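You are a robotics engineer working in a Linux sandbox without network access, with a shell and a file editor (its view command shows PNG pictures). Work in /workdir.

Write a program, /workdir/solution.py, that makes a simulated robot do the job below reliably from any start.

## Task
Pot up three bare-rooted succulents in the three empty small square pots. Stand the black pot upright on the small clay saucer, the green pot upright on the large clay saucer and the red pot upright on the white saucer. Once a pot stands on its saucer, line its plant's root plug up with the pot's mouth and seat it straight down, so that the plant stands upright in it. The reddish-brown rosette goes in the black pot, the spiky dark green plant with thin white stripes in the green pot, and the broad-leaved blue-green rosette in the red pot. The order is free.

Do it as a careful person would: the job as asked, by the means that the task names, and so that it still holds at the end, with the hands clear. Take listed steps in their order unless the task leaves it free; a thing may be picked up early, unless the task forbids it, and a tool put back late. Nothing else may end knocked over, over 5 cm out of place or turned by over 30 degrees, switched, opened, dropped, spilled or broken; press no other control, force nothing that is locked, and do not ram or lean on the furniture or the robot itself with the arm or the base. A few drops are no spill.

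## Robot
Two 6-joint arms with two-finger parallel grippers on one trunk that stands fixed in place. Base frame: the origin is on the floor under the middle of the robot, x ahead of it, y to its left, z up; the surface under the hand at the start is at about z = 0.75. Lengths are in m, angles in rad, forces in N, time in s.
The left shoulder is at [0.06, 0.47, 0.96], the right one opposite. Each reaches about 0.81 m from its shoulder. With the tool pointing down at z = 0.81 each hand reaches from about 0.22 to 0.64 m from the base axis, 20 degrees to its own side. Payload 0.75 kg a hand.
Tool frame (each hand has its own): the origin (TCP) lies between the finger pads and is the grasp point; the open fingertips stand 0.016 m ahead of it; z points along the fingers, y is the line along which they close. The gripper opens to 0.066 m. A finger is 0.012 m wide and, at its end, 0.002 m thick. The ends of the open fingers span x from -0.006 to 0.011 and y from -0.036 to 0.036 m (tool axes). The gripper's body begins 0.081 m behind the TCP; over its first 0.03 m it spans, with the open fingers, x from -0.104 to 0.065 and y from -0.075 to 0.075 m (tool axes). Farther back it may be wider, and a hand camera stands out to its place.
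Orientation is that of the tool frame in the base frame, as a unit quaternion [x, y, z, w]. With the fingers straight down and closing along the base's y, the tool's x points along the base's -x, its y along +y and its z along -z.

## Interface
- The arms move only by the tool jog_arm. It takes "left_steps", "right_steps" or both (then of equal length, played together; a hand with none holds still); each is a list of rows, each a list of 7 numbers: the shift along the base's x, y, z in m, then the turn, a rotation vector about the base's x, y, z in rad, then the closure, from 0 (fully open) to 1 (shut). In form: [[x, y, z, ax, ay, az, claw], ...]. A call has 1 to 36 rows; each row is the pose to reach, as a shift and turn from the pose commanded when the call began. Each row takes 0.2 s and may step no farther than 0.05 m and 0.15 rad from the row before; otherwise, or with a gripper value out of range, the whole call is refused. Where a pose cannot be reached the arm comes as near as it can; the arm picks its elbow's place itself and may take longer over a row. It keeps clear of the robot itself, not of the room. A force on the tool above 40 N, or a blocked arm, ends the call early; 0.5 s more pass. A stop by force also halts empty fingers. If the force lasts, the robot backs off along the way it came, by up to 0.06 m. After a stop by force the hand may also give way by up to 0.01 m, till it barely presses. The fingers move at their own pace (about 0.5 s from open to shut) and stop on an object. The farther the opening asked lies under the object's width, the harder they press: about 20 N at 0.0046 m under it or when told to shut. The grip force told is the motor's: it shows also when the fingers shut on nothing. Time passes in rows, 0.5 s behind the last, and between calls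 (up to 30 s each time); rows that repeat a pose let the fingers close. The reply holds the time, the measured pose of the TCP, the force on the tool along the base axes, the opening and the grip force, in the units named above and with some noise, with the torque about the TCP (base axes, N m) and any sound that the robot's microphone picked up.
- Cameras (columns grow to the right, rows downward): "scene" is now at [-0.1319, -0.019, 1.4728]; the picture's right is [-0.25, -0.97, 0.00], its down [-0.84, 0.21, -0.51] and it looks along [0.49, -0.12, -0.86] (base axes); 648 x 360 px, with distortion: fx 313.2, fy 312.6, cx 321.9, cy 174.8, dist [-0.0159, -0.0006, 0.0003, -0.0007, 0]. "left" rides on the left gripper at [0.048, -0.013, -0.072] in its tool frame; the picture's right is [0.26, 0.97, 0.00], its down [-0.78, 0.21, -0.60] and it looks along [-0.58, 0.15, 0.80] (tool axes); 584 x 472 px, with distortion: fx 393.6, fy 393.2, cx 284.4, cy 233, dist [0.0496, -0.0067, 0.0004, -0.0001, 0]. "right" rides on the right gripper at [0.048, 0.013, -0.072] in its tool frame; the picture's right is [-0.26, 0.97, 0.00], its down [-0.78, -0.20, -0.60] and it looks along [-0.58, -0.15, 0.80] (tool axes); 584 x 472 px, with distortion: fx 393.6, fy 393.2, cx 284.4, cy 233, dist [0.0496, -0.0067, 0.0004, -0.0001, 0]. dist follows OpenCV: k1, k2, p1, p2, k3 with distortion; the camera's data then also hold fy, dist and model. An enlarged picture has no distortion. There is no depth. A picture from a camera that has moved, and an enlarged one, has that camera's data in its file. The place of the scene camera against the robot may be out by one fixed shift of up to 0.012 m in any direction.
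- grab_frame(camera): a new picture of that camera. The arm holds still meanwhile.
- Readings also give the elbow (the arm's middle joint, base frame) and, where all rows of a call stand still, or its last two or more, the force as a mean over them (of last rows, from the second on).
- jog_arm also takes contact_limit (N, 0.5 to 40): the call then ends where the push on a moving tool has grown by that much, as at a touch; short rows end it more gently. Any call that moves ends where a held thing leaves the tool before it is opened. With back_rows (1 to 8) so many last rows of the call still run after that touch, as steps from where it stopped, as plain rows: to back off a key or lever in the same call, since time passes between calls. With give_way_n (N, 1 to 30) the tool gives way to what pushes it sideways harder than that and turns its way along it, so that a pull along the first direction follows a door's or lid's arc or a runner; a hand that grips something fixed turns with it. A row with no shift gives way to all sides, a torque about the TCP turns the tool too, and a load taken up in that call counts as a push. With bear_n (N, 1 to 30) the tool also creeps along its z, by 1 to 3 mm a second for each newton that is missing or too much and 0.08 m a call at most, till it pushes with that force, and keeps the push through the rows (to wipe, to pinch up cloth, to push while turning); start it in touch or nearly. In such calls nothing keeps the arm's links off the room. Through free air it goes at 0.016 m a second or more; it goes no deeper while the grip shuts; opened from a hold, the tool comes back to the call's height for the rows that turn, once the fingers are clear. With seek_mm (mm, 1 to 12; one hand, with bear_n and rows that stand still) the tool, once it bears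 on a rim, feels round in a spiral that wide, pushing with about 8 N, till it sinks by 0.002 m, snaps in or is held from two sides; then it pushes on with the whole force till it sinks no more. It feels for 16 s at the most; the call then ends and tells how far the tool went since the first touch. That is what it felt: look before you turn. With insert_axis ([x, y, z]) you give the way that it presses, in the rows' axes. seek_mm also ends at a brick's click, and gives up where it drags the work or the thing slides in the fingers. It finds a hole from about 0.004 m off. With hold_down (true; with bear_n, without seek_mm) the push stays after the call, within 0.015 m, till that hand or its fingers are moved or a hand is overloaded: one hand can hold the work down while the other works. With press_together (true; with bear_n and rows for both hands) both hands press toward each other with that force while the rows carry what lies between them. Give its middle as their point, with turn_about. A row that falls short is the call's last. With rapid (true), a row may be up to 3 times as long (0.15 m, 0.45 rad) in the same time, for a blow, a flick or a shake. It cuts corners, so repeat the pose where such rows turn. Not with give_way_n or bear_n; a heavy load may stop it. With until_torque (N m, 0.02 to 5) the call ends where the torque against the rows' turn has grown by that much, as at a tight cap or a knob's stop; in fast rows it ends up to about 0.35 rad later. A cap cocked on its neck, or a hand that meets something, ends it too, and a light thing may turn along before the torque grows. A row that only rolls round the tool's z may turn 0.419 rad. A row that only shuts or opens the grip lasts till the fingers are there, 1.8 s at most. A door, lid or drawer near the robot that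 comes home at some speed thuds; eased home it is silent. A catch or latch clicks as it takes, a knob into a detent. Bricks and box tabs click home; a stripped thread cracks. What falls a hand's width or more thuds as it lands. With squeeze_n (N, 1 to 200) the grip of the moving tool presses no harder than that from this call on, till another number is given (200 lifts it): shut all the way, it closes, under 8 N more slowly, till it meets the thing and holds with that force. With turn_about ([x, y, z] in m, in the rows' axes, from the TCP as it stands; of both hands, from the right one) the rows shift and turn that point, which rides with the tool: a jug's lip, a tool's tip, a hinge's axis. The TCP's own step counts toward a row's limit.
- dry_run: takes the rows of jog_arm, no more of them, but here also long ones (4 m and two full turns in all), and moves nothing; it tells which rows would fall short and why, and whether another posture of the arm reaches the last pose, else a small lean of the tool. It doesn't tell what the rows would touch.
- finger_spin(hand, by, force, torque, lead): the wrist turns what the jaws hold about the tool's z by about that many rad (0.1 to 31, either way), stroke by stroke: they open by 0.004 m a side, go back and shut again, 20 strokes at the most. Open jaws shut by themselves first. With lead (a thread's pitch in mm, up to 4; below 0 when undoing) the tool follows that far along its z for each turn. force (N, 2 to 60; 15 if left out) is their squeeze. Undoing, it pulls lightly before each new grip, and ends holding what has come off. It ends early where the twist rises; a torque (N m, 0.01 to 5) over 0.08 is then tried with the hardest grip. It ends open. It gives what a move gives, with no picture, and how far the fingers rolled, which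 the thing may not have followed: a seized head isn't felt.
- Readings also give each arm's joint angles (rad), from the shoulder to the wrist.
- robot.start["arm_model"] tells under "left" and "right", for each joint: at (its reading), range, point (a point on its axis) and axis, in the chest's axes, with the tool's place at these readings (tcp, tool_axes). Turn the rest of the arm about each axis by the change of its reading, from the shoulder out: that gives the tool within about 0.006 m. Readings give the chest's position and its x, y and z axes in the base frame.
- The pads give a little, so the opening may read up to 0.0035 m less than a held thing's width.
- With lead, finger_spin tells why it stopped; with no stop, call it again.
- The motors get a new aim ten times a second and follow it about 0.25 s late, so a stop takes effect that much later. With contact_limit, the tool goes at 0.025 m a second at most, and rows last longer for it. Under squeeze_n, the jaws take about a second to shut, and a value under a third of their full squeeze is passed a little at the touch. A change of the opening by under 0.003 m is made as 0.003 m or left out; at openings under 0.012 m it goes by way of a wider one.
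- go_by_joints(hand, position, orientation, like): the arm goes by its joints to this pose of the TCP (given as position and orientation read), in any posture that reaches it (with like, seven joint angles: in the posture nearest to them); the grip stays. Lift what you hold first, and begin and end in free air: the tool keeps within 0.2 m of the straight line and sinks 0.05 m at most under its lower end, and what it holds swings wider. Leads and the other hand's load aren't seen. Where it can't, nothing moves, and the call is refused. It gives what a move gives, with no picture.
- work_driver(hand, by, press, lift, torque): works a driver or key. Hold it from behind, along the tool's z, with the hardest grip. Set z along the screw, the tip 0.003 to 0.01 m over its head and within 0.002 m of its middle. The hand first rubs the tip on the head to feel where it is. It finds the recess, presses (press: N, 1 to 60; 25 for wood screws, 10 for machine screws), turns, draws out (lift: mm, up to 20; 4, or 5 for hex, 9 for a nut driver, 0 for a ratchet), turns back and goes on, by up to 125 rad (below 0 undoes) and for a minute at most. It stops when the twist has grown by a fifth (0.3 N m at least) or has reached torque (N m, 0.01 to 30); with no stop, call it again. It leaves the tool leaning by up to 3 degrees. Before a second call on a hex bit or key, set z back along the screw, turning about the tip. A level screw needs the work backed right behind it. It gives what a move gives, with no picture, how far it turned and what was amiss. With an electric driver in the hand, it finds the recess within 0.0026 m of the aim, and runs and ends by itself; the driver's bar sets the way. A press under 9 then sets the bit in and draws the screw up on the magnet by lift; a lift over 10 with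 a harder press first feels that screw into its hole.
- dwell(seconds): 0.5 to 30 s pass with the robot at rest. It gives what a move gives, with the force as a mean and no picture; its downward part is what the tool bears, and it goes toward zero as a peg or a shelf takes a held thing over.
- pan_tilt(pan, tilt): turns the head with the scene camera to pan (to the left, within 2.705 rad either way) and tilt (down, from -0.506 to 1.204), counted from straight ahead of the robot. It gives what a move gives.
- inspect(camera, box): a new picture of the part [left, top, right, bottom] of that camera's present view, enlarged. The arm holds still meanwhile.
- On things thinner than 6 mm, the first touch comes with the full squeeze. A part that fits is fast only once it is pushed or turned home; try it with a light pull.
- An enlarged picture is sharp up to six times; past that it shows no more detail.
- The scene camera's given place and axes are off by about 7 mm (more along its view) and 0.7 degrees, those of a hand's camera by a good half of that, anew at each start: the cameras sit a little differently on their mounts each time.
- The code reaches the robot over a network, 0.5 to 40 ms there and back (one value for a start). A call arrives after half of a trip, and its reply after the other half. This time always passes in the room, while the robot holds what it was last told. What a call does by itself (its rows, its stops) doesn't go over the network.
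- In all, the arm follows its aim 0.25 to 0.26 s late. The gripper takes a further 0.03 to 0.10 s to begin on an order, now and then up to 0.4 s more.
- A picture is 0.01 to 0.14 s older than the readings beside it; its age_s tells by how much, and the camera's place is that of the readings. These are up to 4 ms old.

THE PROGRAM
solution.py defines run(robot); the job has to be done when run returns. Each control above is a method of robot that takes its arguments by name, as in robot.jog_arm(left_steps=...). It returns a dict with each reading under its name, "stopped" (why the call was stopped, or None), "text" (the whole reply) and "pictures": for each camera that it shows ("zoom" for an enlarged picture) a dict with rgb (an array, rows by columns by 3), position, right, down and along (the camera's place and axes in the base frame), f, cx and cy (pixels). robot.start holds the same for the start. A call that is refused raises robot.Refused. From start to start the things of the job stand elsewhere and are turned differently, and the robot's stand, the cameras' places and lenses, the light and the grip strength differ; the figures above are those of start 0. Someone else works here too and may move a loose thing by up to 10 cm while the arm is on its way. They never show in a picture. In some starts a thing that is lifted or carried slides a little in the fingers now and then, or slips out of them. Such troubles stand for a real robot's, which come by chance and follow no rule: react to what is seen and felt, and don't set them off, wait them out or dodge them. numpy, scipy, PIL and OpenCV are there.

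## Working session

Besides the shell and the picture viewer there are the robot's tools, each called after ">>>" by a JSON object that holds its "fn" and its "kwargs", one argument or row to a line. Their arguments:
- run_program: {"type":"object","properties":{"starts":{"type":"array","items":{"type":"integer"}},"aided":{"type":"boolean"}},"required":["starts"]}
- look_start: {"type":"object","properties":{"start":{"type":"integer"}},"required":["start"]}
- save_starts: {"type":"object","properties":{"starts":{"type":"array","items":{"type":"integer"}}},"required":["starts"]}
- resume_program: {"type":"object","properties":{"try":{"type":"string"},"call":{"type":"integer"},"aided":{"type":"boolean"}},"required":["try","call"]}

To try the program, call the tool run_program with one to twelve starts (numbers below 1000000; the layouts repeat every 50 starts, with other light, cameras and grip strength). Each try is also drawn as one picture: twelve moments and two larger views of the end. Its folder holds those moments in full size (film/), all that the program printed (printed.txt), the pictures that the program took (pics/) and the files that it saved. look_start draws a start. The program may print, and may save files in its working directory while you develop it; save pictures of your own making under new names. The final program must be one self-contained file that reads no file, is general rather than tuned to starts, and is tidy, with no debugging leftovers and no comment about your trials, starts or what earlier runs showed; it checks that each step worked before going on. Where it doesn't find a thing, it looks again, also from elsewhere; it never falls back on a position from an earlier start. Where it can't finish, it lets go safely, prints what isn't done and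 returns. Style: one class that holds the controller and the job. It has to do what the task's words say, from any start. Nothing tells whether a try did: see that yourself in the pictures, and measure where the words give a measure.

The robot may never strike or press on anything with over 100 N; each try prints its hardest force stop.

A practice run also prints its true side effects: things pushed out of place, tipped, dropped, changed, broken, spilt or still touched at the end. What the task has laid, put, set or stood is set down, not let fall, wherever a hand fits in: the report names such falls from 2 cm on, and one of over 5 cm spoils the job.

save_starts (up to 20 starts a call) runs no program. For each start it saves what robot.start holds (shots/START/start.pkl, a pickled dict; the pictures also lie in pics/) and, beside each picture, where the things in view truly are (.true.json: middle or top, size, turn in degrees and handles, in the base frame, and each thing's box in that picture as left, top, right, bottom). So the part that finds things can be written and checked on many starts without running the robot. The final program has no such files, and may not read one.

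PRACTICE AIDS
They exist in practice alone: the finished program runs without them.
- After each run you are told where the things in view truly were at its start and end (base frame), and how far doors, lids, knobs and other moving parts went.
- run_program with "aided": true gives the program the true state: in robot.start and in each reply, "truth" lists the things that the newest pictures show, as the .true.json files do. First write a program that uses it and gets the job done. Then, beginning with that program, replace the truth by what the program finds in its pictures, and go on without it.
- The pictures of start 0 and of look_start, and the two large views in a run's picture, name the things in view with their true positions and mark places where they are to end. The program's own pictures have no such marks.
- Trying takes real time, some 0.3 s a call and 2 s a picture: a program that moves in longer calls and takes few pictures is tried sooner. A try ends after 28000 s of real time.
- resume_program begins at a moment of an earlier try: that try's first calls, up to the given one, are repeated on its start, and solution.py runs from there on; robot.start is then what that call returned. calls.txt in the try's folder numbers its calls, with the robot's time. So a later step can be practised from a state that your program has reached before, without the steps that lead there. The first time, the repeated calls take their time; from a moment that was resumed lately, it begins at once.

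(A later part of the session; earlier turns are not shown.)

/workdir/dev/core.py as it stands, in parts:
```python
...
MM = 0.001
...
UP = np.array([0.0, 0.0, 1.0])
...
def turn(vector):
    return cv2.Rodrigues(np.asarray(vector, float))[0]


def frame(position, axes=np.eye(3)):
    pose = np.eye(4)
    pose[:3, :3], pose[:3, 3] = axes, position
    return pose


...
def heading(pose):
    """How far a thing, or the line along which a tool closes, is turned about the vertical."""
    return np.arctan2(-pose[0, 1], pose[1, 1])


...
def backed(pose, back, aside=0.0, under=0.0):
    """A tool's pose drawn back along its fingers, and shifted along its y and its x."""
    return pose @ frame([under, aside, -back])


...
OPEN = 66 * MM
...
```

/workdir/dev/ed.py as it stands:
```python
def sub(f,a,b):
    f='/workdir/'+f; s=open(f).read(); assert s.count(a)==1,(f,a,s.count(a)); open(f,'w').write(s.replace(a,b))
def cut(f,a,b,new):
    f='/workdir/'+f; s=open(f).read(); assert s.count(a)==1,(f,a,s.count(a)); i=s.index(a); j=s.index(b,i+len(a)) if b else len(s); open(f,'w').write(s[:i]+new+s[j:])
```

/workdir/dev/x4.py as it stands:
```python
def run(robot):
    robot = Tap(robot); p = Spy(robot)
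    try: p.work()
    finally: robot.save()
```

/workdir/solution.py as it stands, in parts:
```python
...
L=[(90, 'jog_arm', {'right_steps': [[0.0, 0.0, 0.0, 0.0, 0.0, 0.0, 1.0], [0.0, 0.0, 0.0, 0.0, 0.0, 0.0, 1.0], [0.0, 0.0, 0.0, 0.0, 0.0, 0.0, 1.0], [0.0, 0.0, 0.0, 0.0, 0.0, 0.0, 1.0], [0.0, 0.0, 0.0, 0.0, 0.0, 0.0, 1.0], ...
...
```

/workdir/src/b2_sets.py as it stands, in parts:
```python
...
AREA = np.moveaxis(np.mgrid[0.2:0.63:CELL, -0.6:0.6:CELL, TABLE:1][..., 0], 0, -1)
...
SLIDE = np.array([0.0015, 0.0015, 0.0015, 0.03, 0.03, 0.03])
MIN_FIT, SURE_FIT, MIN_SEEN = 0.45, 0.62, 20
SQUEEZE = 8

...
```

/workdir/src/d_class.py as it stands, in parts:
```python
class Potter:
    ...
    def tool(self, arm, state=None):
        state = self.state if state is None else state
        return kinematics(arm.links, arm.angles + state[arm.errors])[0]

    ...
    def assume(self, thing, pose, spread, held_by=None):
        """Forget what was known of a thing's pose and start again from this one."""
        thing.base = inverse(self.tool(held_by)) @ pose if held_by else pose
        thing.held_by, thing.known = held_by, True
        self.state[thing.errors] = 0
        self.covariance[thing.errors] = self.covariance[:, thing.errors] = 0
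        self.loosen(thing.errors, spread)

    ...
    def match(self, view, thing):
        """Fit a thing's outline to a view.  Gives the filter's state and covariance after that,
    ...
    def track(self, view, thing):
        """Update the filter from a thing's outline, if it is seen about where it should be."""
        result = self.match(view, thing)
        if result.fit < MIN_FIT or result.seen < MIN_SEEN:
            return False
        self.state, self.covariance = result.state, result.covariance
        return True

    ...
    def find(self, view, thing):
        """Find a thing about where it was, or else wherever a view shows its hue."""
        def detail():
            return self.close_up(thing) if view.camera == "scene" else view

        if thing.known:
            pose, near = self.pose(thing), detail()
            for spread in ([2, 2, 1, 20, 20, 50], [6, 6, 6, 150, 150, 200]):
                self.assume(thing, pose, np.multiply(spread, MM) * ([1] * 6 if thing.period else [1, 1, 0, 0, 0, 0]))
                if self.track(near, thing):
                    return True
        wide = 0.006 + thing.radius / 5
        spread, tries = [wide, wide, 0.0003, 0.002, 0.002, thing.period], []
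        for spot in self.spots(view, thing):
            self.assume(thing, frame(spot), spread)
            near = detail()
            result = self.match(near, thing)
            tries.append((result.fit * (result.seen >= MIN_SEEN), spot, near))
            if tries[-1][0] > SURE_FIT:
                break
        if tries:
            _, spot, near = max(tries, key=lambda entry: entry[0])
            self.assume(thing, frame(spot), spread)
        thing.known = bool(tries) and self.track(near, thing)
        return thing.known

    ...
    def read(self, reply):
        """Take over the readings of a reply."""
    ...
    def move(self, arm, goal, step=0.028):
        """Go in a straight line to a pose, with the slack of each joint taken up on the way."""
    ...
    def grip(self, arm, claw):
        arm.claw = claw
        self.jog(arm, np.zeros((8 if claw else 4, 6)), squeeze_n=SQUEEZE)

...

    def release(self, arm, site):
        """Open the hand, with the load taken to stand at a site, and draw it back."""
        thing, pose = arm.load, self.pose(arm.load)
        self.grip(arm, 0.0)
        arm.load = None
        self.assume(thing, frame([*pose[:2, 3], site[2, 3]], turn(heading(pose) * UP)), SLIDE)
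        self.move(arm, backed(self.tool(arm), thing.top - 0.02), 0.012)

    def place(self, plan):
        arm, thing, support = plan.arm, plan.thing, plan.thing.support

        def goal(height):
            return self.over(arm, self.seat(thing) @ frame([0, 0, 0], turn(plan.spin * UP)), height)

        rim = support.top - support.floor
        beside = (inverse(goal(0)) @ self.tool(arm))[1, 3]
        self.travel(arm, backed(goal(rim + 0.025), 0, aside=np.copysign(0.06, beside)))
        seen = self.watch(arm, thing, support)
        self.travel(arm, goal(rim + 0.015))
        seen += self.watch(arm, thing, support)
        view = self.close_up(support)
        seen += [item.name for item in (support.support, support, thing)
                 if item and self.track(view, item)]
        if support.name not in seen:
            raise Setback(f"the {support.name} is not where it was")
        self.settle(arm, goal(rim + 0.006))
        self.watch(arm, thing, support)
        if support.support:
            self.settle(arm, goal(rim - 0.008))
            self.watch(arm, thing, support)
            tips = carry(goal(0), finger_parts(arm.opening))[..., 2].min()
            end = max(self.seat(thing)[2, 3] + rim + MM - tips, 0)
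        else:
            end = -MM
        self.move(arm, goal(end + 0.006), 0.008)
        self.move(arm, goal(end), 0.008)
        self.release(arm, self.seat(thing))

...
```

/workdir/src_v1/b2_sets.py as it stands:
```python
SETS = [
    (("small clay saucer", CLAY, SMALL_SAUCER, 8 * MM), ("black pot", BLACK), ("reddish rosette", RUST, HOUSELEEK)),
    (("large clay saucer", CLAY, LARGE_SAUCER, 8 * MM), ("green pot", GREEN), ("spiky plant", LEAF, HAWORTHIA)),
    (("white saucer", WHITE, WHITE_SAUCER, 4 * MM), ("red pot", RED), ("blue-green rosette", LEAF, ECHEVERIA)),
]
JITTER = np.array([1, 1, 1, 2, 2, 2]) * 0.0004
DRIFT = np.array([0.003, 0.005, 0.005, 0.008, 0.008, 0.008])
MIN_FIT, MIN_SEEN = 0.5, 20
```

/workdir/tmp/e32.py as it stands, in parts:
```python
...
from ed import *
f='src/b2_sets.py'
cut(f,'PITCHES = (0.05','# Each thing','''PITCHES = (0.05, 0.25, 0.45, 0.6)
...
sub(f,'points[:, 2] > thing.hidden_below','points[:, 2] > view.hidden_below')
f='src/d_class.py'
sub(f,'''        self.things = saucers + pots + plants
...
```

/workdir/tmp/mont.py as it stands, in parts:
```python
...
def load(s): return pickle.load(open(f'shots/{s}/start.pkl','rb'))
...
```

```bash
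cd /workdir && cat > tmp/t20.py <<'E'
"""what happens at each release: change of the support and thing by the opening and by the retreat"""
import sys,glob,pickle,re,numpy as np
N={'bP':'red houseleek nursery pot','gP':'zebra haworthia nursery pot','rP':'blue echeveria nursery pot','HOU':'red houseleek','HAW':'zebra haworthia','ECH':'blue echeveria'}
S={'black pot':'bP','green pot':'gP','red pot':'rP','reddish rosette':'HOU','spiky plant':'HAW','blue-green rosette':'ECH'}
SUP={'HOU':'bP','HAW':'gP','ECH':'rP'}
rows=[]
for run in sorted(glob.glob('/workdir/runs/'+sys.argv[1])):
    st,calls=pickle.load(open(run+'/tap.pkl','rb')); L=open(run+'/log.txt').read().split('\n')
    def tr(n,k):
        t=[t for t in calls[n-1][2].get('truth',[]) if t['name']==N[k]]
        return np.r_[np.array(t[0]['centre'][:2])*1e3,t[0]['foot_top_z'][0]*1e3,t[0]['yaw'],t[0]['tilt']] if t else np.full(5,np.nan)
    for i,l in enumerate(L):
        m=re.match(r'(\d+) PLACED (.*?) (left|right) cost \S+ side (\d) pitch (\S+)',l)
        if not m: continue
        k=S[m[2]]; e=int(m[1]); a=[int(x.split()[0]) for x in L[:i] if ' RELEASE' in x][-1]
        o=SUP.get(k,k); f=lambda v:'%3.0f %3.0f %3.0f'%(v[0],v[1],v[3])
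        g=[n for n in range(a+1,e+1) if calls[n-1][0]=='jog_arm']
        first=[int(x.split()[0]) for x in L[:i] if ' PLACE ' in x][-1]
        p0=[tr(n,o) for n in range(first,a+1) if np.isfinite(tr(n,o)[0])]
        rows.append((k,'%s %s s%s p%s w%.0f drop %2.0f tilt %2.0f | insert %s | '%(run[-2:],k,m[4],m[5],calls[a-1][2][m[3]+'_gripper_width']*1e3,tr(a,k)[2]-tr(e,k)[2],tr(a,k)[4],f(tr(a,o)-p0[0]) if k in SUP else '-')+' | '.join(f(tr(n,o)-tr(q,o)) for q,n in zip([a]+g,g))+' end tilt %.0f'%tr(e,k)[4]))
for k in (sys.argv[2:] or N):
    for kk,r in rows:
        if kk==k: print(r)
E
python3 tmp/t20.py '019*' HOU HAW ECH gP
```

```text
50 HOU s2 p0.25 w47 drop 17 tilt  4 | insert   1  -1  -1 |  -3  -5  -2 |   0   1   0 end tilt 0
51 HOU s3 p0.05 w46 drop 17 tilt  5 | insert   6  -1   6 |  -7  -5  10 |   0   1   2 end tilt 0
52 HOU s2 p0.25 w48 drop 18 tilt  1 | insert   0   0   0 |   0   1   1 |   0   0   0 end tilt 0
53 HOU s3 p0.05 w46 drop 17 tilt  2 | insert   1   0   0 |  -2   0  -1 |   0   0   0 end tilt 0
54 HOU s3 p0.05 w46 drop 18 tilt  3 | insert   1  -1  -1 |   0   2   1 |   0   0   0 end tilt 0
55 HOU s3 p0.05 w46 drop 16 tilt  4 | insert   3   2   1 |  -2   0   0 |   0   0   0 end tilt 0
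56 HOU s3 p0.25 w46 drop 15 tilt  3 | insert   1  -1   1 |   0   2   1 |   0   0   0 end tilt 0
57 HOU s3 p0.25 w46 drop 21 tilt  1 | insert   0   0   0 |  -2  -1   0 |   0   0   0 end tilt 0
58 HOU s1 p0.05 w46 drop 17 tilt  4 | insert   1   0   1 |   0   1   0 |   0   0   0 end tilt 0
59 HOU s1 p0.05 w46 drop 17 tilt  4 | insert   2  -1   0 |   0   1  -1 |   0   0   0 end tilt 0
60 HOU s3 p0.05 w46 drop 18 tilt  4 | insert   1   0   0 |   1   0   1 |   0   0   0 end tilt 0
61 HOU s3 p0.05 w46 drop 17 tilt  2 | insert   3  -2  -1 |   0   0   0 |   0   0   0 end tilt 0
50 HAW s1 p0.45 w43 drop 18 tilt  2 | insert  -2  -1   2 |   2   0   1 |   0   0   0 end tilt 0
51 HAW s2 p0.45 w42 drop 22 tilt  3 | insert   4   2   2 |   5   3   1 |   0  -1   1 end tilt 0
52 HAW s1 p0.45 w42 drop 22 tilt  3 | insert   0   1   1 |   4   4   1 |   0   0   0 end tilt 0
53 HAW s2 p0.45 w42 drop 19 tilt  5 | insert   1  -2   3 |  -5   2 -12 |  -1   0   1 end tilt 0
54 HAW s1 p0.45 w42 drop 20 tilt  3 | insert   0   0  -1 |   8 -10  13 |  -4  -1 -10 end tilt 0
55 HAW s1 p0.45 w42 drop 19 tilt  3 | insert   2   0   1 |  -7  -3   7 |   1   2   0 end tilt 0
56 HAW s3 p0.45 w42 drop 20 tilt  2 | insert   1   1   2 |   0   0   1 |   0   0   0 end tilt 0
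57 HAW s3 p0.45 w42 drop 24 tilt  3 | insert   0   1   0 |   1  -3  -8 |   0   0   0 end tilt 0
58 HAW s1 p0.60 w42 drop 23 tilt  3 | insert  -2  -1   3 |   0   1   0 |   0   0   0 end tilt 0
59 HAW s1 p0.45 w42 drop 19 tilt  4 | insert  -1   0   0 |  14 -10   8 |  -4   0  -8 end tilt 0
60 HAW s1 p0.45 w42 drop 17 tilt  4 | insert   0   0   0 |   2  -5  13 |  -1   0  -1 end tilt 0
61 HAW s3 p0.45 w42 drop 18 tilt  4 | insert   0   0   0 |  -2   9  34 |  -1  -2   6 end tilt 0
50 ECH s0 p0.05 w48 drop 15 tilt  5 | insert   0  -1  -1 |   0  -2   0 |   0   0   0 end tilt 0
51 ECH s0 p0.05 w50 drop 15 tilt  3 | insert   0   0   0 |   1   1   1 |   0   0   0 end tilt 0
52 ECH s0 p0.05 w47 drop 23 tilt  1 | insert   0   0   0 |   0  -1 -17 |   0   0   0 end tilt 0
53 ECH s0 p0.05 w49 drop 17 tilt  3 | insert   0   0   0 |   0   1   1 |   0   0   0 end tilt 0
54 ECH s2 p0.05 w48 drop 39 tilt  1 | insert   2   1   0 |  12   3  -6 |   0   0   0 end tilt 76
56 ECH s0 p0.25 w49 drop 20 tilt  0 | insert   0   0   0 |  -1   0   1 |   0   0   0 end tilt 0
57 ECH s2 p0.05 w50 drop 16 tilt  1 | insert   0   0   0 |   2  -6  -1 |   0  -1   0 end tilt 0
58 ECH s0 p0.05 w50 drop 17 tilt  1 | insert   0   0   0 |  -1   0   0 |   0   0   0 end tilt 0
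59 ECH s0 p0.05 w50 drop 17 tilt  1 | insert   0   0   0 |  -4   0  -1 |   0   0   0 end tilt 0
60 ECH s0 p0.05 w50 drop 16 tilt  1 | insert   0   0   0 |   1  -1   0 |   0   0   0 end tilt 0
61 ECH s0 p0.05 w50 drop 19 tilt  3 | insert   0   0   0 |   1  -2  -3 |   0   0   0 end tilt 0
50 gP s1 p0.25 w48 drop  0 tilt  1 | insert - |   0   0   0 |   0   0   0 end tilt 0
51 gP s0 p0.45 w48 drop  0 tilt  0 | insert - |   0   0   0 |   0   0   0 end tilt 0
52 gP s0 p0.25 w48 drop  0 tilt  1 | insert - |   0   0   0 |   0   0   0 end tilt 0
53 gP s1 p0.25 w48 drop  0 tilt  2 | insert - |   0  -1   0 |   0   0   0 end tilt 0
54 gP s1 p0.25 w48 drop  0 tilt  1 | insert - |   0   0   0 |   0   0   0 end tilt 0
54 gP s0 p0.60 w48 drop  0 tilt  1 | insert - |   0   0   0 |   0   0   0 end tilt 0
55 gP s3 p0.25 w48 drop  0 tilt  1 | insert - |   0   0   0 |   0   0   0 end tilt 0
56 gP s1 p0.25 w48 drop  0 tilt  1 | insert - |   0   0   0 |   0   0   0 end tilt 0
57 gP s0 p0.45 w48 drop  0 tilt  1 | insert - |   0  -1   0 |   0   0   0 end tilt 0
58 gP s1 p0.60 w48 drop  0 tilt  1 | insert - |   0  -1   0 |   0   0   0 end tilt 0
59 gP s1 p0.45 w48 drop  0 tilt  1 | insert - |   1   0   0 |   0   0   0 end tilt 0
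59 gP s0 p0.60 w48 drop  0 tilt  0 | insert - |   0   0   0 |   0   0   0 end tilt 0
60 gP s1 p0.25 w48 drop  0 tilt  2 | insert - |   0   0   0 |   0   0   0 end tilt 0
61 gP s0 p0.25 w49 drop  0 tilt  1 | insert - |   0  -1   0 |   0   0   0 end tilt 0
```

```bash
cd /workdir && python3 - <<'E'
import sys; sys.path.insert(0,'dev')
from ed import *
sub('src/b2_sets.py','SQUEEZE = 8','SQUEEZE = 20\nLOOSE = 6 * MM')
cut('src/d_class.py','    def release(self','    def place(self','''    def release(self, arm, site):
        """Let go of the load, which is taken to stand at a site, and draw the hand back.  Among
        a plant's leaves the fingers open only a little."""
        thing, pose = arm.load, self.pose(arm.load)
        self.grip(arm, 1 - (arm.opening + LOOSE) / OPEN if thing.support.support else 0.0)
        arm.load = None
        self.assume(thing, frame([*pose[:2, 3], site[2, 3]], turn(heading(pose) * UP)), SLIDE)
        self.move(arm, backed(self.tool(arm), thing.top - 0.02), 0.012)
        arm.claw = 0.0

''')
sub('src/d_class.py','np.zeros((8 if claw else 4, 6))','np.zeros((8 if claw == 1 else 4, 6))')
sub('src/d_class.py','+ rim + MM - tips','+ rim - 1.5 * MM - tips')
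sub('src/d_class.py','''                result = self.match(near, thing)
''' if 0 else '''            tries.append((result.fit * (result.seen >= MIN_SEEN), spot, near))''','''            within = self.pose(thing, result.state)[0, 3] < AREA[..., 0].max()
            tries.append((result.fit * (result.seen >= MIN_SEEN and within), spot, near))''')
sub('src/d_class.py','''        if tries:
            _, spot, near = max(tries, key=lambda entry: entry[0])
            self.assume(thing, frame(spot), spread)
        thing.known = bool(tries) and self.track(near, thing)
''','''        fit, spot, near = max(tries, key=lambda entry: entry[0], default=(0, None, None))
        if fit:
            self.assume(thing, frame(spot), spread)
        thing.known = bool(fit) and self.track(near, thing)
''')
E
python3 dev/mk.py dev/x4.py
```

```text
(no output)
```

>>> {"fn": "run_program", "kwargs": {
  "starts": [54,55,62,63,64,65,66,67,68,69,70,71],
  "aided": true
}}

```text
start 54: the program ran to its end; ended at 378 s after 208 calls; force stops 0; side effects: none; picture: runs/023_start54/film.png
truly, at the start (base frame, m): red houseleek nursery pot middle [0.283, 0.076, 0.779], turned 20.0 degrees; pot saucer top [0.412, 0.138, 0.758], turned -85.0 degrees; zebra haworthia nursery pot middle [0.272, -0.105, 0.779], turned -81.0 degrees; clay saucer top [0.433, -0.07, 0.758], turned 115.0 degrees; blue echeveria nursery pot middle [0.353, -0.452, 0.779], turned -70.0 degrees; saucer top [0.395, -0.288, 0.754], turned -91.0 degrees; red houseleek middle [0.288, 0.31, 0.793], turned 73.0 degrees; zebra haworthia middle [0.268, -0.019, 0.803], turned -94.0 degrees; blue echeveria middle [0.251, -0.207, 0.797], turned 175.0 degrees; pot red top [0.353, -0.452, 0.753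], turned -70.0 degrees; clay saucer middle [0.433, -0.07, 0.764], turned 115.0 degrees; plant saucer middle [0.412, 0.138, 0.76], turned -85.0 degrees; white saucer middle [0.395, -0.288, 0.761], turned -91.0 degrees; metal scoop middle [0.545, 0.2, 0.771], turned 82.0 degrees; potting mix tub middle [0.625, -0.015, 0.785], turned -90.0 degrees; spoon middle [0.622, 0.2, 0.759], turned -84.0 degrees
truly, at the end (base frame, m): red houseleek nursery pot middle [0.409, 0.133, 0.787], turned 47.0 degrees; zebra haworthia nursery pot middle [0.434, -0.075, 0.787], turned -142.0 degrees; clay saucer top [0.433, -0.07, 0.758], turned 115.0 degrees; blue echeveria nursery pot middle [0.391, -0.287, 0.783], turned -61.0 degrees; saucer top [0.395, -0.288, 0.754], turned -91.0 degrees; red houseleek middle [0.411, 0.132, 0.804], turned 47.0 degrees; pot spare top [0.409, 0.133, 0.761], turned 47.0 degrees; zebra haworthia middle [0.435, -0.077, 0.814], turned -55.0 degrees; pot spare top [0.434, -0.075, 0.761], turned -142.0 degrees; blue echeveria middle [0.396, -0.289, 0.804], turned 29.0 degrees; pot red top [0.391, -0.287, 0.757], turned -61.0 degrees; white saucer middle [0.395, -0.288, 0.761], turned -91.0 degrees; watering jug middle [0.585, 0.485, 0.822], turned 110.0 degrees; plant saucer middle [0.412, 0.138, 0.76], turned -85.0 degrees; metal scoop middle [0.545, 0.2, 0.771], turned 82.0 degrees; green echeveria middle [0.655, -0.281, 0.801], turned -89.0 degrees
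truly, parts that move: plant mister trigger turns from 0 (shut) to 20 (open) degrees: -0 at the start, -0 to -0 on the way, -0 at the end

start 55: the program ran to its end; ended at 512 s after 281 calls; force stops 0; side effects: pot spare tipped; picture: runs/023_start55/film.png
truly, at the start (base frame, m): red houseleek nursery pot middle [0.248, 0.324, 0.779], turned 62.0 degrees; pot saucer top [0.401, 0.34, 0.758], turned 113.0 degrees; zebra haworthia nursery pot middle [0.273, -0.031, 0.779], turned 88.0 degrees; clay saucer top [0.45, 0.05, 0.758], turned -12.0 degrees; blue echeveria nursery pot middle [0.342, -0.373, 0.779], turned -7.0 degrees; saucer top [0.444, -0.19, 0.754], turned -14.0 degrees; red houseleek middle [0.265, 0.421, 0.793], turned 163.0 degrees; pot spare top [0.248, 0.324, 0.753], turned 62.0 degrees; zebra haworthia middle [0.294, 0.106, 0.803], turned -62.0 degrees; pot spare top [0.273, -0.031, 0.753], turned 88.0 degrees; blue echeveria middle [0.272, -0.14, 0.797], turned 6.0 degrees; pot red top [0.342, -0.373, 0.753], turned -7.0 degrees; white saucer middle [0.444, -0.19, 0.761], turned -14.0 degrees; clay saucer middle [0.45, 0.05, 0.764], turned -12.0 degrees; plant saucer middle [0.401, 0.34, 0.76], turned 113.0 degrees
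truly, at the end (base frame, m): red houseleek nursery pot middle [0.398, 0.341, 0.787], turned -21.0 degrees; pot saucer top [0.401, 0.34, 0.758], turned 113.0 degrees; zebra haworthia nursery pot middle [0.43, 0.051, 0.781], turned -175.0 degrees; clay saucer top [0.45, 0.05, 0.758], turned -12.0 degrees; blue echeveria nursery pot middle [0.44, -0.189, 0.783], turned 36.0 degrees; saucer top [0.444, -0.19, 0.754], turned -14.0 degrees; red houseleek middle [0.401, 0.342, 0.804], turned 68.0 degrees; pot spare top [0.398, 0.341, 0.761], turned -21.0 degrees; zebra haworthia middle [0.511, 0.047, 0.787], turned -92.0 degrees; pot spare top [0.404, 0.049, 0.779], turned -175.0 degrees; blue echeveria middle [0.444, -0.191, 0.804], turned 36.0 degrees; pot red top [0.44, -0.189, 0.757], turned 36.0 degrees; plant saucer middle [0.401, 0.34, 0.76], turned 113.0 degrees; watering jug middle [0.585, 0.585, 0.822], turned 110.0 degrees; metal scoop middle [0.545, 0.3, 0.771], turned 82.0 degrees; white saucer middle [0.444, -0.19, 0.761], turned -14.0 degrees
truly, parts that move: plant mister trigger turns from 0 (shut) to 20 (open) degrees: -0 at the start, -0 to -0 on the way, -0 at the end
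the green pot is not where it should be
the green pot is not where it should be
the green pot is not where it should be
the green pot is not where it should be
Not done: the green pot
Not done: the spiky plant

start 62: the program ran to its end; ended at 538 s after 267 calls; force stops 0; side effects: pot spare tipped; haworthia on the floor; pot spare was dropped, not set down; haworthia was dropped, not set down; picture: runs/023_start62/film.png
truly, at the start (base frame, m): red houseleek nursery pot middle [0.383, 0.156, 0.779], turned 179.0 degrees; pot saucer top [0.489, 0.199, 0.758], turned 176.0 degrees; zebra haworthia nursery pot middle [0.374, -0.018, 0.779], turned 115.0 degrees; clay saucer top [0.551, 0.04, 0.758], turned 173.0 degrees; blue echeveria nursery pot middle [0.359, -0.289, 0.779], turned -72.0 degrees; saucer top [0.532, -0.149, 0.754], turned 179.0 degrees; red houseleek middle [0.448, 0.418, 0.793], turned -174.0 degrees; pot spare top [0.383, 0.156, 0.753], turned 179.0 degrees; zebra haworthia middle [0.372, 0.081, 0.803], turned 4.0 degrees; pot spare top [0.374, -0.018, 0.753], turned 115.0 degrees; blue echeveria middle [0.36, -0.131, 0.797], turned 174.0 degrees; pot red top [0.359, -0.289, 0.753], turned -72.0 degrees; plant saucer middle [0.489, 0.199, 0.76], turned 176.0 degrees; clay saucer middle [0.551, 0.04, 0.764], turned 173.0 degrees; metal scoop middle [0.645, 0.3, 0.771], turned 82.0 degrees; white saucer middle [0.532, -0.149, 0.761], turned 179.0 degrees
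truly, at the end (base frame, m): red houseleek nursery pot middle [0.491, 0.199, 0.787], turned 60.0 degrees; pot saucer top [0.489, 0.199, 0.758], turned 176.0 degrees; zebra haworthia nursery pot middle [0.34, 0.432, 1.005], turned 81.0 degrees; clay saucer top [0.551, 0.04, 0.758], turned 174.0 degrees; blue echeveria nursery pot middle [0.528, -0.152, 0.783], turned -162.0 degrees; saucer top [0.532, -0.149, 0.754], turned 179.0 degrees; red houseleek middle [0.494, 0.199, 0.804], turned 60.0 degrees; pot spare top [0.491, 0.199, 0.761], turned 60.0 degrees; zebra haworthia middle [0.353, 0.431, 1.031], turned 80.0 degrees; pot spare top [0.33, 0.433, 0.981], turned 81.0 degrees; blue echeveria middle [0.524, -0.149, 0.804], turned -162.0 degrees; pot red top [0.528, -0.152, 0.757], turned -162.0 degrees; plant saucer middle [0.489, 0.199, 0.76], turned 176.0 degrees; metal scoop middle [0.645, 0.3, 0.771], turned 82.0 degrees; watering jug middle [0.685, 0.585, 0.822], turned 110.0 degrees
the black pot is not where it should be
the black pot is not where it should be
the black pot is not where it should be
the black pot is not where it should be
Not done: the green pot
Not done: the spiky plant

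start 63: the program ran to its end; ended at 468 s after 269 calls; force stops 0; side effects: none; picture: runs/023_start63/film.png
truly, at the start (base frame, m): red houseleek nursery pot middle [0.341, 0.208, 0.779], turned 91.0 degrees; pot saucer top [0.455, 0.184, 0.758], turned 30.0 degrees; zebra haworthia nursery pot middle [0.322, 0.009, 0.779], turned -92.0 degrees; clay saucer top [0.477, 0.003, 0.758], turned -165.0 degrees; blue echeveria nursery pot middle [0.343, -0.232, 0.779], turned -6.0 degrees; saucer top [0.481, -0.218, 0.754], turned 94.0 degrees; red houseleek middle [0.448, 0.331, 0.793], turned 126.0 degrees; pot spare top [0.341, 0.208, 0.753], turned 91.0 degrees; zebra haworthia middle [0.311, 0.108, 0.803], turned -14.0 degrees; pot spare top [0.322, 0.009, 0.753], turned -92.0 degrees; blue echeveria middle [0.298, -0.103, 0.797], turned 73.0 degrees; pot red top [0.343, -0.232, 0.753], turned -6.0 degrees; clay saucer middle [0.477, 0.003, 0.764], turned -165.0 degrees; white saucer middle [0.481, -0.218, 0.761], turned 94.0 degrees; plant saucer middle [0.455, 0.184, 0.76], turned 30.0 degrees; green echeveria middle [0.705, -0.181, 0.801], turned -89.0 degrees
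truly, at the end (base frame, m): red houseleek nursery pot middle [0.454, 0.182, 0.787], turned 147.0 degrees; pot saucer top [0.455, 0.184, 0.758], turned 30.0 degrees; zebra haworthia nursery pot middle [0.476, 0.002, 0.787], turned -135.0 degrees; blue echeveria nursery pot middle [0.477, -0.22, 0.783], turned -59.0 degrees; saucer top [0.481, -0.218, 0.754], turned 94.0 degrees; red houseleek middle [0.456, 0.183, 0.804], turned 57.0 degrees; zebra haworthia middle [0.479, 0.003, 0.814], turned 44.0 degrees; pot spare top [0.476, 0.002, 0.761], turned -135.0 degrees; blue echeveria middle [0.537, -0.136, 0.782], turned -20.0 degrees; pot red top [0.477, -0.22, 0.757], turned -59.0 degrees; white saucer middle [0.481, -0.218, 0.761], turned 94.0 degrees; plant saucer middle [0.455, 0.184, 0.76], turned 30.0 degrees; watering jug middle [0.635, 0.585, 0.822], turned 110.0 degrees; metal scoop middle [0.595, 0.3, 0.771], turned 82.0 degrees; plant mister trigger middle [0.765, 0.361, 0.93], turned to -0.0 degrees (shut 0.0, open 20.0)
truly, parts that move: plant mister trigger turns from 0 (shut) to 20 (open) degrees: -0 at the start, -0 to -0 on the way, -0 at the end
Not done: the blue-green rosette

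start 64: the program ran to its end; ended at 410 s after 228 calls; force stops 0; side effects: pot spare tipped; pot spare was dropped, not set down; haworthia was dropped, not set down; picture: runs/023_start64/film.png
truly, at the start (base frame, m): red houseleek nursery pot middle [0.383, 0.122, 0.779], turned 129.0 degrees; pot saucer top [0.416, 0.26, 0.758], turned -7.0 degrees; zebra haworthia nursery pot middle [0.27, -0.059, 0.779], turned 4.0 degrees; clay saucer top [0.44, -0.034, 0.758], turned -23.0 degrees; blue echeveria nursery pot middle [0.257, -0.358, 0.779], turned 167.0 degrees; saucer top [0.454, -0.26, 0.754], turned -4.0 degrees; red houseleek middle [0.285, 0.388, 0.793], turned 81.0 degrees; pot spare top [0.383, 0.122, 0.753], turned 129.0 degrees; zebra haworthia middle [0.258, 0.059, 0.803], turned -138.0 degrees; pot spare top [0.27, -0.059, 0.753], turned 4.0 degrees; blue echeveria middle [0.272, -0.22, 0.797], turned -45.0 degrees; pot red top [0.257, -0.358, 0.753], turned 167.0 degrees; plant saucer middle [0.416, 0.26, 0.76], turned -7.0 degrees; clay saucer middle [0.44, -0.034, 0.764], turned -23.0 degrees; metal scoop middle [0.545, 0.25, 0.771], turned 82.0 degrees; white saucer middle [0.454, -0.26, 0.761], turned -4.0 degrees
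truly, at the end (base frame, m): red houseleek nursery pot middle [0.416, 0.259, 0.787], turned 152.0 degrees; pot saucer top [0.416, 0.26, 0.758], turned -7.0 degrees; clay saucer top [0.44, -0.034, 0.758], turned -23.0 degrees; blue echeveria nursery pot middle [0.451, -0.258, 0.783], turned -67.0 degrees; saucer top [0.454, -0.26, 0.754], turned -4.0 degrees; red houseleek middle [0.416, 0.261, 0.804], turned 151.0 degrees; pot spare top [0.416, 0.259, 0.761], turned 152.0 degrees; zebra haworthia middle [0.299, -0.31, 0.774], turned 26.0 degrees; blue echeveria middle [0.455, -0.26, 0.804], turned 23.0 degrees; pot red top [0.451, -0.258, 0.757], turned -67.0 degrees; plant saucer middle [0.416, 0.26, 0.76], turned -7.0 degrees; white saucer middle [0.454, -0.26, 0.761], turned -4.0 degrees; watering jug middle [0.585, 0.535, 0.822], turned 110.0 degrees; metal scoop middle [0.545, 0.25, 0.771], turned 82.0 degrees; plant mister trigger middle [0.715, 0.311, 0.93], turned to -0.0 degrees (shut 0.0, open 20.0); coral cactus middle [0.678, -0.489, 0.772], turned 33.0 degrees
truly, parts that move: plant mister trigger turns from 0 (shut) to 20 (open) degrees: -0 at the start, -0 to -0 on the way, -0 at the end
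the reddish rosette is not where it should be
Not done: the green pot
Not done: the spiky plant

start 65: the program ran to its end; ended at 420 s after 252 calls; force stops 0; side effects: pot spare tipped; picture: runs/023_start65/film.png
truly, at the start (base frame, m): red houseleek nursery pot middle [0.255, 0.08, 0.779], turned -98.0 degrees; pot saucer top [0.417, 0.197, 0.758], turned 175.0 degrees; zebra haworthia nursery pot middle [0.365, -0.228, 0.779], turned -35.0 degrees; clay saucer top [0.428, -0.04, 0.758], turned 117.0 degrees; blue echeveria nursery pot middle [0.257, -0.437, 0.779], turned 162.0 degrees; saucer top [0.46, -0.403, 0.754], turned -149.0 degrees; red houseleek middle [0.261, 0.32, 0.793], turned 63.0 degrees; pot spare top [0.255, 0.08, 0.753], turned -98.0 degrees; zebra haworthia middle [0.257, -0.037, 0.803], turned 27.0 degrees; pot spare top [0.365, -0.228, 0.753], turned -35.0 degrees; blue echeveria middle [0.264, -0.321, 0.797], turned 177.0 degrees; pot red top [0.257, -0.437, 0.753], turned 162.0 degrees; clay saucer middle [0.428, -0.04, 0.764], turned 117.0 degrees; white saucer middle [0.46, -0.403, 0.761], turned -149.0 degrees; plant saucer middle [0.417, 0.197, 0.76], turned 175.0 degrees; metal scoop middle [0.545, 0.2, 0.771], turned 82.0 degrees
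truly, at the end (base frame, m): red houseleek nursery pot middle [0.416, 0.195, 0.787], turned -31.0 degrees; pot saucer top [0.417, 0.197, 0.758], turned 175.0 degrees; zebra haworthia nursery pot middle [0.41, -0.051, 0.781], turned -114.0 degrees; blue echeveria nursery pot middle [0.459, -0.402, 0.783], turned -86.0 degrees; saucer top [0.46, -0.403, 0.754], turned -149.0 degrees; red houseleek middle [0.418, 0.195, 0.804], turned 61.0 degrees; zebra haworthia middle [0.36, -0.185, 0.774], turned -9.0 degrees; pot spare top [0.42, -0.027, 0.779], turned -114.0 degrees; blue echeveria middle [0.461, -0.406, 0.804], turned 3.0 degrees; pot red top [0.46, -0.402, 0.757], turned -86.0 degrees; white saucer middle [0.46, -0.403, 0.761], turned -149.0 degrees; watering jug middle [0.585, 0.485, 0.822], turned 110.0 degrees; plant saucer middle [0.417, 0.197, 0.76], turned 175.0 degrees; metal scoop middle [0.545, 0.2, 0.771], turned 82.0 degrees; green echeveria middle [0.655, -0.281, 0.801], turned -89.0 degrees; plant mister trigger middle [0.715, 0.261, 0.93], turned to -0.0 degrees (shut 0.0, open 20.0)
truly, parts that move: plant mister trigger turns from 0 (shut) to 20 (open) degrees: -0 at the start, -0 to -0 on the way, -0 at the end
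Not done: the green pot
Not done: the spiky plant

start 66: the program ran to its end; ended at 403 s after 220 calls; force stops 0; side effects: none; picture: runs/023_start66/film.png
truly, at the start (base frame, m): red houseleek nursery pot middle [0.35, 0.166, 0.779], turned -177.0 degrees; pot saucer top [0.453, 0.217, 0.758], turned 83.0 degrees; zebra haworthia nursery pot middle [0.314, -0.096, 0.779], turned -164.0 degrees; clay saucer top [0.509, 0.003, 0.758], turned 93.0 degrees; blue echeveria nursery pot middle [0.322, -0.324, 0.779], turned -80.0 degrees; saucer top [0.475, -0.205, 0.754], turned 95.0 degrees; red houseleek middle [0.327, 0.395, 0.793], turned 115.0 degrees; pot spare top [0.35, 0.166, 0.753], turned -177.0 degrees; zebra haworthia middle [0.344, 0.056, 0.803], turned 113.0 degrees; blue echeveria middle [0.299, -0.226, 0.797], turned -100.0 degrees; pot red top [0.322, -0.324, 0.753], turned -80.0 degrees; white saucer middle [0.475, -0.205, 0.761], turned 95.0 degrees; plant saucer middle [0.453, 0.217, 0.76], turned 83.0 degrees; clay saucer middle [0.509, 0.003, 0.764], turned 93.0 degrees; metal scoop middle [0.595, 0.25, 0.771], turned 82.0 degrees; green echeveria middle [0.705, -0.231, 0.801], turned -89.0 degrees
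truly, at the end (base frame, m): red houseleek nursery pot middle [0.447, 0.213, 0.787], turned -119.0 degrees; zebra haworthia nursery pot middle [0.51, 0.0, 0.787], turned 130.0 degrees; clay saucer top [0.509, 0.003, 0.758], turned 93.0 degrees; blue echeveria nursery pot middle [0.47, -0.21, 0.783], turned -141.0 degrees; saucer top [0.475, -0.205, 0.754], turned 95.0 degrees; red houseleek middle [0.45, 0.214, 0.804], turned 61.0 degrees; pot spare top [0.447, 0.213, 0.761], turned -119.0 degrees; zebra haworthia middle [0.512, 0.0, 0.814], turned 39.0 degrees; pot spare top [0.51, 0.0, 0.761], turned 130.0 degrees; blue echeveria middle [0.466, -0.209, 0.804], turned -141.0 degrees; pot red top [0.47, -0.21, 0.757], turned -141.0 degrees; plant saucer middle [0.453, 0.217, 0.76], turned 83.0 degrees; watering jug middle [0.635, 0.535, 0.822], turned 110.0 degrees; white saucer middle [0.475, -0.205, 0.761], turned 95.0 degrees; metal scoop middle [0.595, 0.25, 0.771], turned 82.0 degrees
truly, parts that move: plant mister trigger turns from 0 (shut) to 20 (open) degrees: -0 at the start, -0 to -0 on the way, -0 at the end

start 67: the program ran to its end; ended at 359 s after 203 calls; force stops 0; side effects: none; picture: runs/023_start67/film.png
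truly, at the start (base frame, m): red houseleek nursery pot middle [0.366, 0.202, 0.779], turned -160.0 degrees; pot saucer top [0.42, 0.305, 0.758], turned -9.0 degrees; zebra haworthia nursery pot middle [0.246, -0.043, 0.779], turned 13.0 degrees; clay saucer top [0.452, 0.062, 0.758], turned 90.0 degrees; blue echeveria nursery pot middle [0.259, -0.26, 0.779], turned -120.0 degrees; saucer top [0.435, -0.212, 0.754], turned -12.0 degrees; red houseleek middle [0.272, 0.305, 0.793], turned 25.0 degrees; pot spare top [0.366, 0.202, 0.753], turned -160.0 degrees; zebra haworthia middle [0.306, 0.058, 0.803], turned 52.0 degrees; blue echeveria middle [0.25, -0.151, 0.797], turned -65.0 degrees; pot red top [0.259, -0.26, 0.753], turned -120.0 degrees; white saucer middle [0.435, -0.212, 0.761], turned -12.0 degrees; clay saucer middle [0.452, 0.062, 0.764], turned 90.0 degrees; green echeveria middle [0.655, -0.181, 0.801], turned -89.0 degrees; green echeveria nursery pot middle [0.659, -0.179, 0.779], turned -89.0 degrees; potting mix tub middle [0.625, 0.085, 0.785], turned -90.0 degrees
truly, at the end (base frame, m): red houseleek nursery pot middle [0.417, 0.303, 0.787], turned -110.0 degrees; zebra haworthia nursery pot middle [0.45, 0.062, 0.787], turned 46.0 degrees; blue echeveria nursery pot middle [0.433, -0.212, 0.783], turned -147.0 degrees; saucer top [0.435, -0.212, 0.754], turned -12.0 degrees; red houseleek middle [0.419, 0.303, 0.804], turned 72.0 degrees; pot spare top [0.417, 0.303, 0.761], turned -110.0 degrees; zebra haworthia middle [0.324, -0.007, 0.776], turned 150.0 degrees; pot spare top [0.45, 0.062, 0.761], turned 46.0 degrees; blue echeveria middle [0.438, -0.214, 0.804], turned 34.0 degrees; pot red top [0.433, -0.212, 0.757], turned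 -147.0 degrees; plant saucer middle [0.42, 0.305, 0.76], turned -9.0 degrees; watering jug middle [0.585, 0.585, 0.822], turned 110.0 degrees; metal scoop middle [0.545, 0.3, 0.771], turned 82.0 degrees; white saucer middle [0.435, -0.212, 0.761], turned -12.0 degrees; plant mister trigger middle [0.715, 0.361, 0.93], turned to -0.0 degrees (shut 0.0, open 20.0); spoon middle [0.622, 0.3, 0.759], turned -84.0 degrees
truly, parts that move: plant mister trigger turns from 0 (shut) to 20 (open) degrees: -0 at the start, -0 to -0 on the way, -0 at the end
   STOP 191 stopped in row 10 (left hand): the held thing left the tool; the commanded pose is now the
the left arm was stopped: stopped in row 10 (left hand): the held thing left the tool; the commanded pose is now the measured one
Not done: the spiky plant

start 68: the program ran to its end; ended at 411 s after 220 calls; force stops 0; side effects: none; picture: runs/023_start68/film.png
truly, at the start (base frame, m): red houseleek nursery pot middle [0.284, 0.122, 0.779], turned 84.0 degrees; pot saucer top [0.4, 0.251, 0.758], turned 108.0 degrees; zebra haworthia nursery pot middle [0.276, -0.188, 0.779], turned -101.0 degrees; clay saucer top [0.437, -0.02, 0.758], turned -178.0 degrees; blue echeveria nursery pot middle [0.326, -0.419, 0.779], turned -3.0 degrees; saucer top [0.435, -0.22, 0.754], turned -179.0 degrees; red houseleek middle [0.254, 0.205, 0.793], turned 110.0 degrees; pot spare top [0.284, 0.122, 0.753], turned 84.0 degrees; zebra haworthia middle [0.304, -0.006, 0.803], turned -156.0 degrees; pot spare top [0.276, -0.188, 0.753], turned -101.0 degrees; blue echeveria middle [0.283, -0.31, 0.797], turned 113.0 degrees; pot red top [0.326, -0.419, 0.753], turned -3.0 degrees; clay saucer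 middle [0.437, -0.02, 0.764], turned -178.0 degrees; plant saucer middle [0.4, 0.251, 0.76], turned 108.0 degrees; white saucer middle [0.435, -0.22, 0.761], turned -179.0 degrees; metal scoop middle [0.545, 0.25, 0.771], turned 82.0 degrees
truly, at the end (base frame, m): red houseleek nursery pot middle [0.399, 0.251, 0.787], turned 150.0 degrees; pot saucer top [0.4, 0.251, 0.758], turned 108.0 degrees; zebra haworthia nursery pot middle [0.416, -0.038, 0.781], turned -26.0 degrees; blue echeveria nursery pot middle [0.433, -0.216, 0.783], turned -58.0 degrees; saucer top [0.435, -0.22, 0.754], turned -179.0 degrees; red houseleek middle [0.401, 0.251, 0.804], turned 60.0 degrees; pot spare top [0.399, 0.251, 0.761], turned 150.0 degrees; zebra haworthia middle [0.426, -0.012, 0.783], turned 154.0 degrees; pot spare top [0.405, -0.062, 0.778], turned -26.0 degrees; blue echeveria middle [0.437, -0.217, 0.804], turned 32.0 degrees; pot red top [0.433, -0.216, 0.757], turned -58.0 degrees; plant saucer middle [0.4, 0.251, 0.76], turned 108.0 degrees; watering jug middle [0.585, 0.535, 0.822], turned 110.0 degrees; white saucer middle [0.435, -0.22, 0.761], turned -179.0 degrees; metal scoop middle [0.545, 0.25, 0.771], turned 82.0 degrees; plant mister trigger middle [0.715, 0.311, 0.93], turned to -0.0 degrees (shut 0.0, open 20.0)
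truly, parts that move: plant mister trigger turns from 0 (shut) to 20 (open) degrees: -0 at the start, -0 to -0 on the way, -0 at the end
Not done: the green pot
Not done: the spiky plant

start 69: the program ran to its end; ended at 683 s after 365 calls; force stops 0; side effects: pot spare was dropped, not set down; picture: runs/023_start69/film.png
truly, at the start (base frame, m): red houseleek nursery pot middle [0.406, 0.182, 0.779], turned 178.0 degrees; pot saucer top [0.521, 0.194, 0.758], turned -87.0 degrees; zebra haworthia nursery pot middle [0.387, -0.058, 0.779], turned 6.0 degrees; clay saucer top [0.532, 0.017, 0.758], turned -21.0 degrees; blue echeveria nursery pot middle [0.466, -0.332, 0.779], turned -177.0 degrees; saucer top [0.51, -0.2, 0.754], turned -90.0 degrees; red houseleek middle [0.425, 0.337, 0.793], turned -10.0 degrees; pot spare top [0.406, 0.182, 0.753], turned 178.0 degrees; zebra haworthia middle [0.35, 0.056, 0.803], turned 103.0 degrees; pot spare top [0.387, -0.058, 0.753], turned 6.0 degrees; blue echeveria middle [0.359, -0.287, 0.797], turned -170.0 degrees; pot red top [0.466, -0.332, 0.753], turned -177.0 degrees; white saucer middle [0.51, -0.2, 0.761], turned -90.0 degrees; clay saucer middle [0.532, 0.017, 0.764], turned -21.0 degrees; plant saucer middle [0.521, 0.194, 0.76], turned -87.0 degrees; metal scoop middle [0.645, 0.3, 0.771], turned 82.0 degrees
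truly, at the end (base frame, m): red houseleek nursery pot middle [0.516, 0.192, 0.787], turned -114.0 degrees; pot saucer top [0.521, 0.194, 0.758], turned -87.0 degrees; zebra haworthia nursery pot middle [0.512, 0.038, 0.781], turned 39.0 degrees; blue echeveria nursery pot middle [0.51, -0.201, 0.783], turned -151.0 degrees; saucer top [0.512, -0.201, 0.754], turned -88.0 degrees; red houseleek middle [0.518, 0.192, 0.804], turned 67.0 degrees; pot spare top [0.516, 0.192, 0.761], turned -114.0 degrees; zebra haworthia middle [0.528, 0.017, 0.785], turned 128.0 degrees; pot spare top [0.495, 0.058, 0.778], turned 39.0 degrees; blue echeveria middle [0.586, -0.196, 0.786], turned -81.0 degrees; pot red top [0.51, -0.201, 0.757], turned -151.0 degrees; white saucer middle [0.512, -0.201, 0.761], turned -88.0 degrees; plant saucer middle [0.521, 0.194, 0.76], turned -87.0 degrees; metal scoop middle [0.645, 0.3, 0.771], turned 82.0 degrees; watering jug middle [0.685, 0.585, 0.822], turned 110.0 degrees
the blue-green rosette is not where it should be
the red pot is not where it should be
the spiky plant is not where it should be
Not done: the green pot
Not done: the blue-green rosette
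Not done: the spiky plant

start 70: the program ran to its end; ended at 417 s after 222 calls; force stops 0; side effects: none; picture: runs/023_start70/film.png
truly, at the start (base frame, m): red houseleek nursery pot middle [0.357, 0.165, 0.779], turned -90.0 degrees; pot saucer top [0.514, 0.231, 0.758], turned 160.0 degrees; zebra haworthia nursery pot middle [0.353, -0.094, 0.779], turned -165.0 degrees; clay saucer top [0.524, 0.027, 0.758], turned 105.0 degrees; blue echeveria nursery pot middle [0.378, -0.383, 0.779], turned 143.0 degrees; saucer top [0.561, -0.19, 0.754], turned -81.0 degrees; red houseleek middle [0.489, 0.397, 0.793], turned -114.0 degrees; pot spare top [0.357, 0.165, 0.753], turned -90.0 degrees; zebra haworthia middle [0.371, 0.09, 0.803], turned -90.0 degrees; pot spare top [0.353, -0.094, 0.753], turned -165.0 degrees; blue echeveria middle [0.369, -0.185, 0.797], turned 91.0 degrees; pot red top [0.378, -0.383, 0.753], turned 143.0 degrees; white saucer middle [0.561, -0.19, 0.761], turned -81.0 degrees; clay saucer middle [0.524, 0.027, 0.764], turned 105.0 degrees; plant saucer middle [0.514, 0.231, 0.76], turned 160.0 degrees
truly, at the end (base frame, m): red houseleek nursery pot middle [0.516, 0.23, 0.787], turned -30.0 degrees; pot saucer top [0.514, 0.231, 0.758], turned 160.0 degrees; zebra haworthia nursery pot middle [0.518, 0.03, 0.787], turned -138.0 degrees; blue echeveria nursery pot middle [0.558, -0.189, 0.783], turned 29.0 degrees; saucer top [0.561, -0.19, 0.754], turned -81.0 degrees; red houseleek middle [0.513, 0.229, 0.804], turned -121.0 degrees; pot spare top [0.516, 0.23, 0.761], turned -30.0 degrees; zebra haworthia middle [0.516, 0.029, 0.814], turned -139.0 degrees; pot spare top [0.518, 0.03,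 0.761], turned -138.0 degrees; blue echeveria middle [0.562, -0.192, 0.804], turned 28.0 degrees; pot red top [0.558, -0.189, 0.757], turned 29.0 degrees; plant saucer middle [0.514, 0.231, 0.76], turned 160.0 degrees; metal scoop middle [0.645, 0.3, 0.771], turned 82.0 degrees; watering jug middle [0.685, 0.585, 0.822], turned 110.0 degrees; white saucer middle [0.561, -0.19, 0.761], turned -81.0 degrees
truly, parts that move: plant mister trigger turns from 0 (shut) to 20 (open) degrees: -0 at the start, -0 to -0 on the way, -0 at the end

start 71: the program ran to its end; ended at 488 s after 295 calls; force stops 0; side effects: pot spare tipped; picture: runs/023_start71/film.png
truly, at the start (base frame, m): red houseleek nursery pot middle [0.39, 0.18, 0.779], turned -126.0 degrees; pot saucer top [0.509, 0.118, 0.758], turned 109.0 degrees; zebra haworthia nursery pot middle [0.349, -0.123, 0.779], turned -93.0 degrees; clay saucer top [0.5, -0.043, 0.758], turned -84.0 degrees; blue echeveria nursery pot middle [0.378, -0.351, 0.779], turned -88.0 degrees; saucer top [0.54, -0.241, 0.754], turned -11.0 degrees; red houseleek middle [0.456, 0.289, 0.793], turned -73.0 degrees; pot spare top [0.39, 0.18, 0.753], turned -126.0 degrees; zebra haworthia middle [0.349, -0.013, 0.803], turned -68.0 degrees; pot spare top [0.349, -0.123, 0.753], turned -93.0 degrees; blue echeveria middle [0.356, -0.229, 0.797], turned 27.0 degrees; pot red top [0.378, -0.351, 0.753], turned -88.0 degrees; plant saucer middle [0.509, 0.118, 0.76], turned 109.0 degrees; clay saucer middle [0.5, -0.043, 0.764], turned -84.0 degrees; metal scoop middle [0.645, 0.25, 0.771], turned 82.0 degrees; white saucer middle [0.54, -0.241, 0.761], turned -11.0 degrees
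truly, at the end (base frame, m): red houseleek nursery pot middle [0.507, 0.119, 0.781], turned -152.0 degrees; pot saucer top [0.509, 0.118, 0.758], turned 109.0 degrees; zebra haworthia nursery pot middle [0.506, -0.045, 0.787], turned -139.0 degrees; clay saucer top [0.5, -0.043, 0.758], turned -84.0 degrees; blue echeveria nursery pot middle [0.509, -0.247, 0.778], turned -174.0 degrees; red houseleek middle [0.553, 0.043, 0.778], turned -117.0 degrees; pot spare top [0.494, 0.142, 0.779], turned -152.0 degrees; zebra haworthia middle [0.507, -0.048, 0.814], turned -51.0 degrees; pot spare top [0.506, -0.045, 0.761], turned -139.0 degrees; blue echeveria middle [0.548, -0.245, 0.783], turned 10.0 degrees; pot red top [0.483, -0.25, 0.774], turned -174.0 degrees; white saucer middle [0.541, -0.241, 0.761], turned -11.0 degrees; watering jug middle [0.685, 0.535, 0.822], turned 110.0 degrees
the red pot is not where it should be
Not done: the red pot
Not done: the black pot
Not done: the blue-green rosette
Not done: the reddish rosette
```

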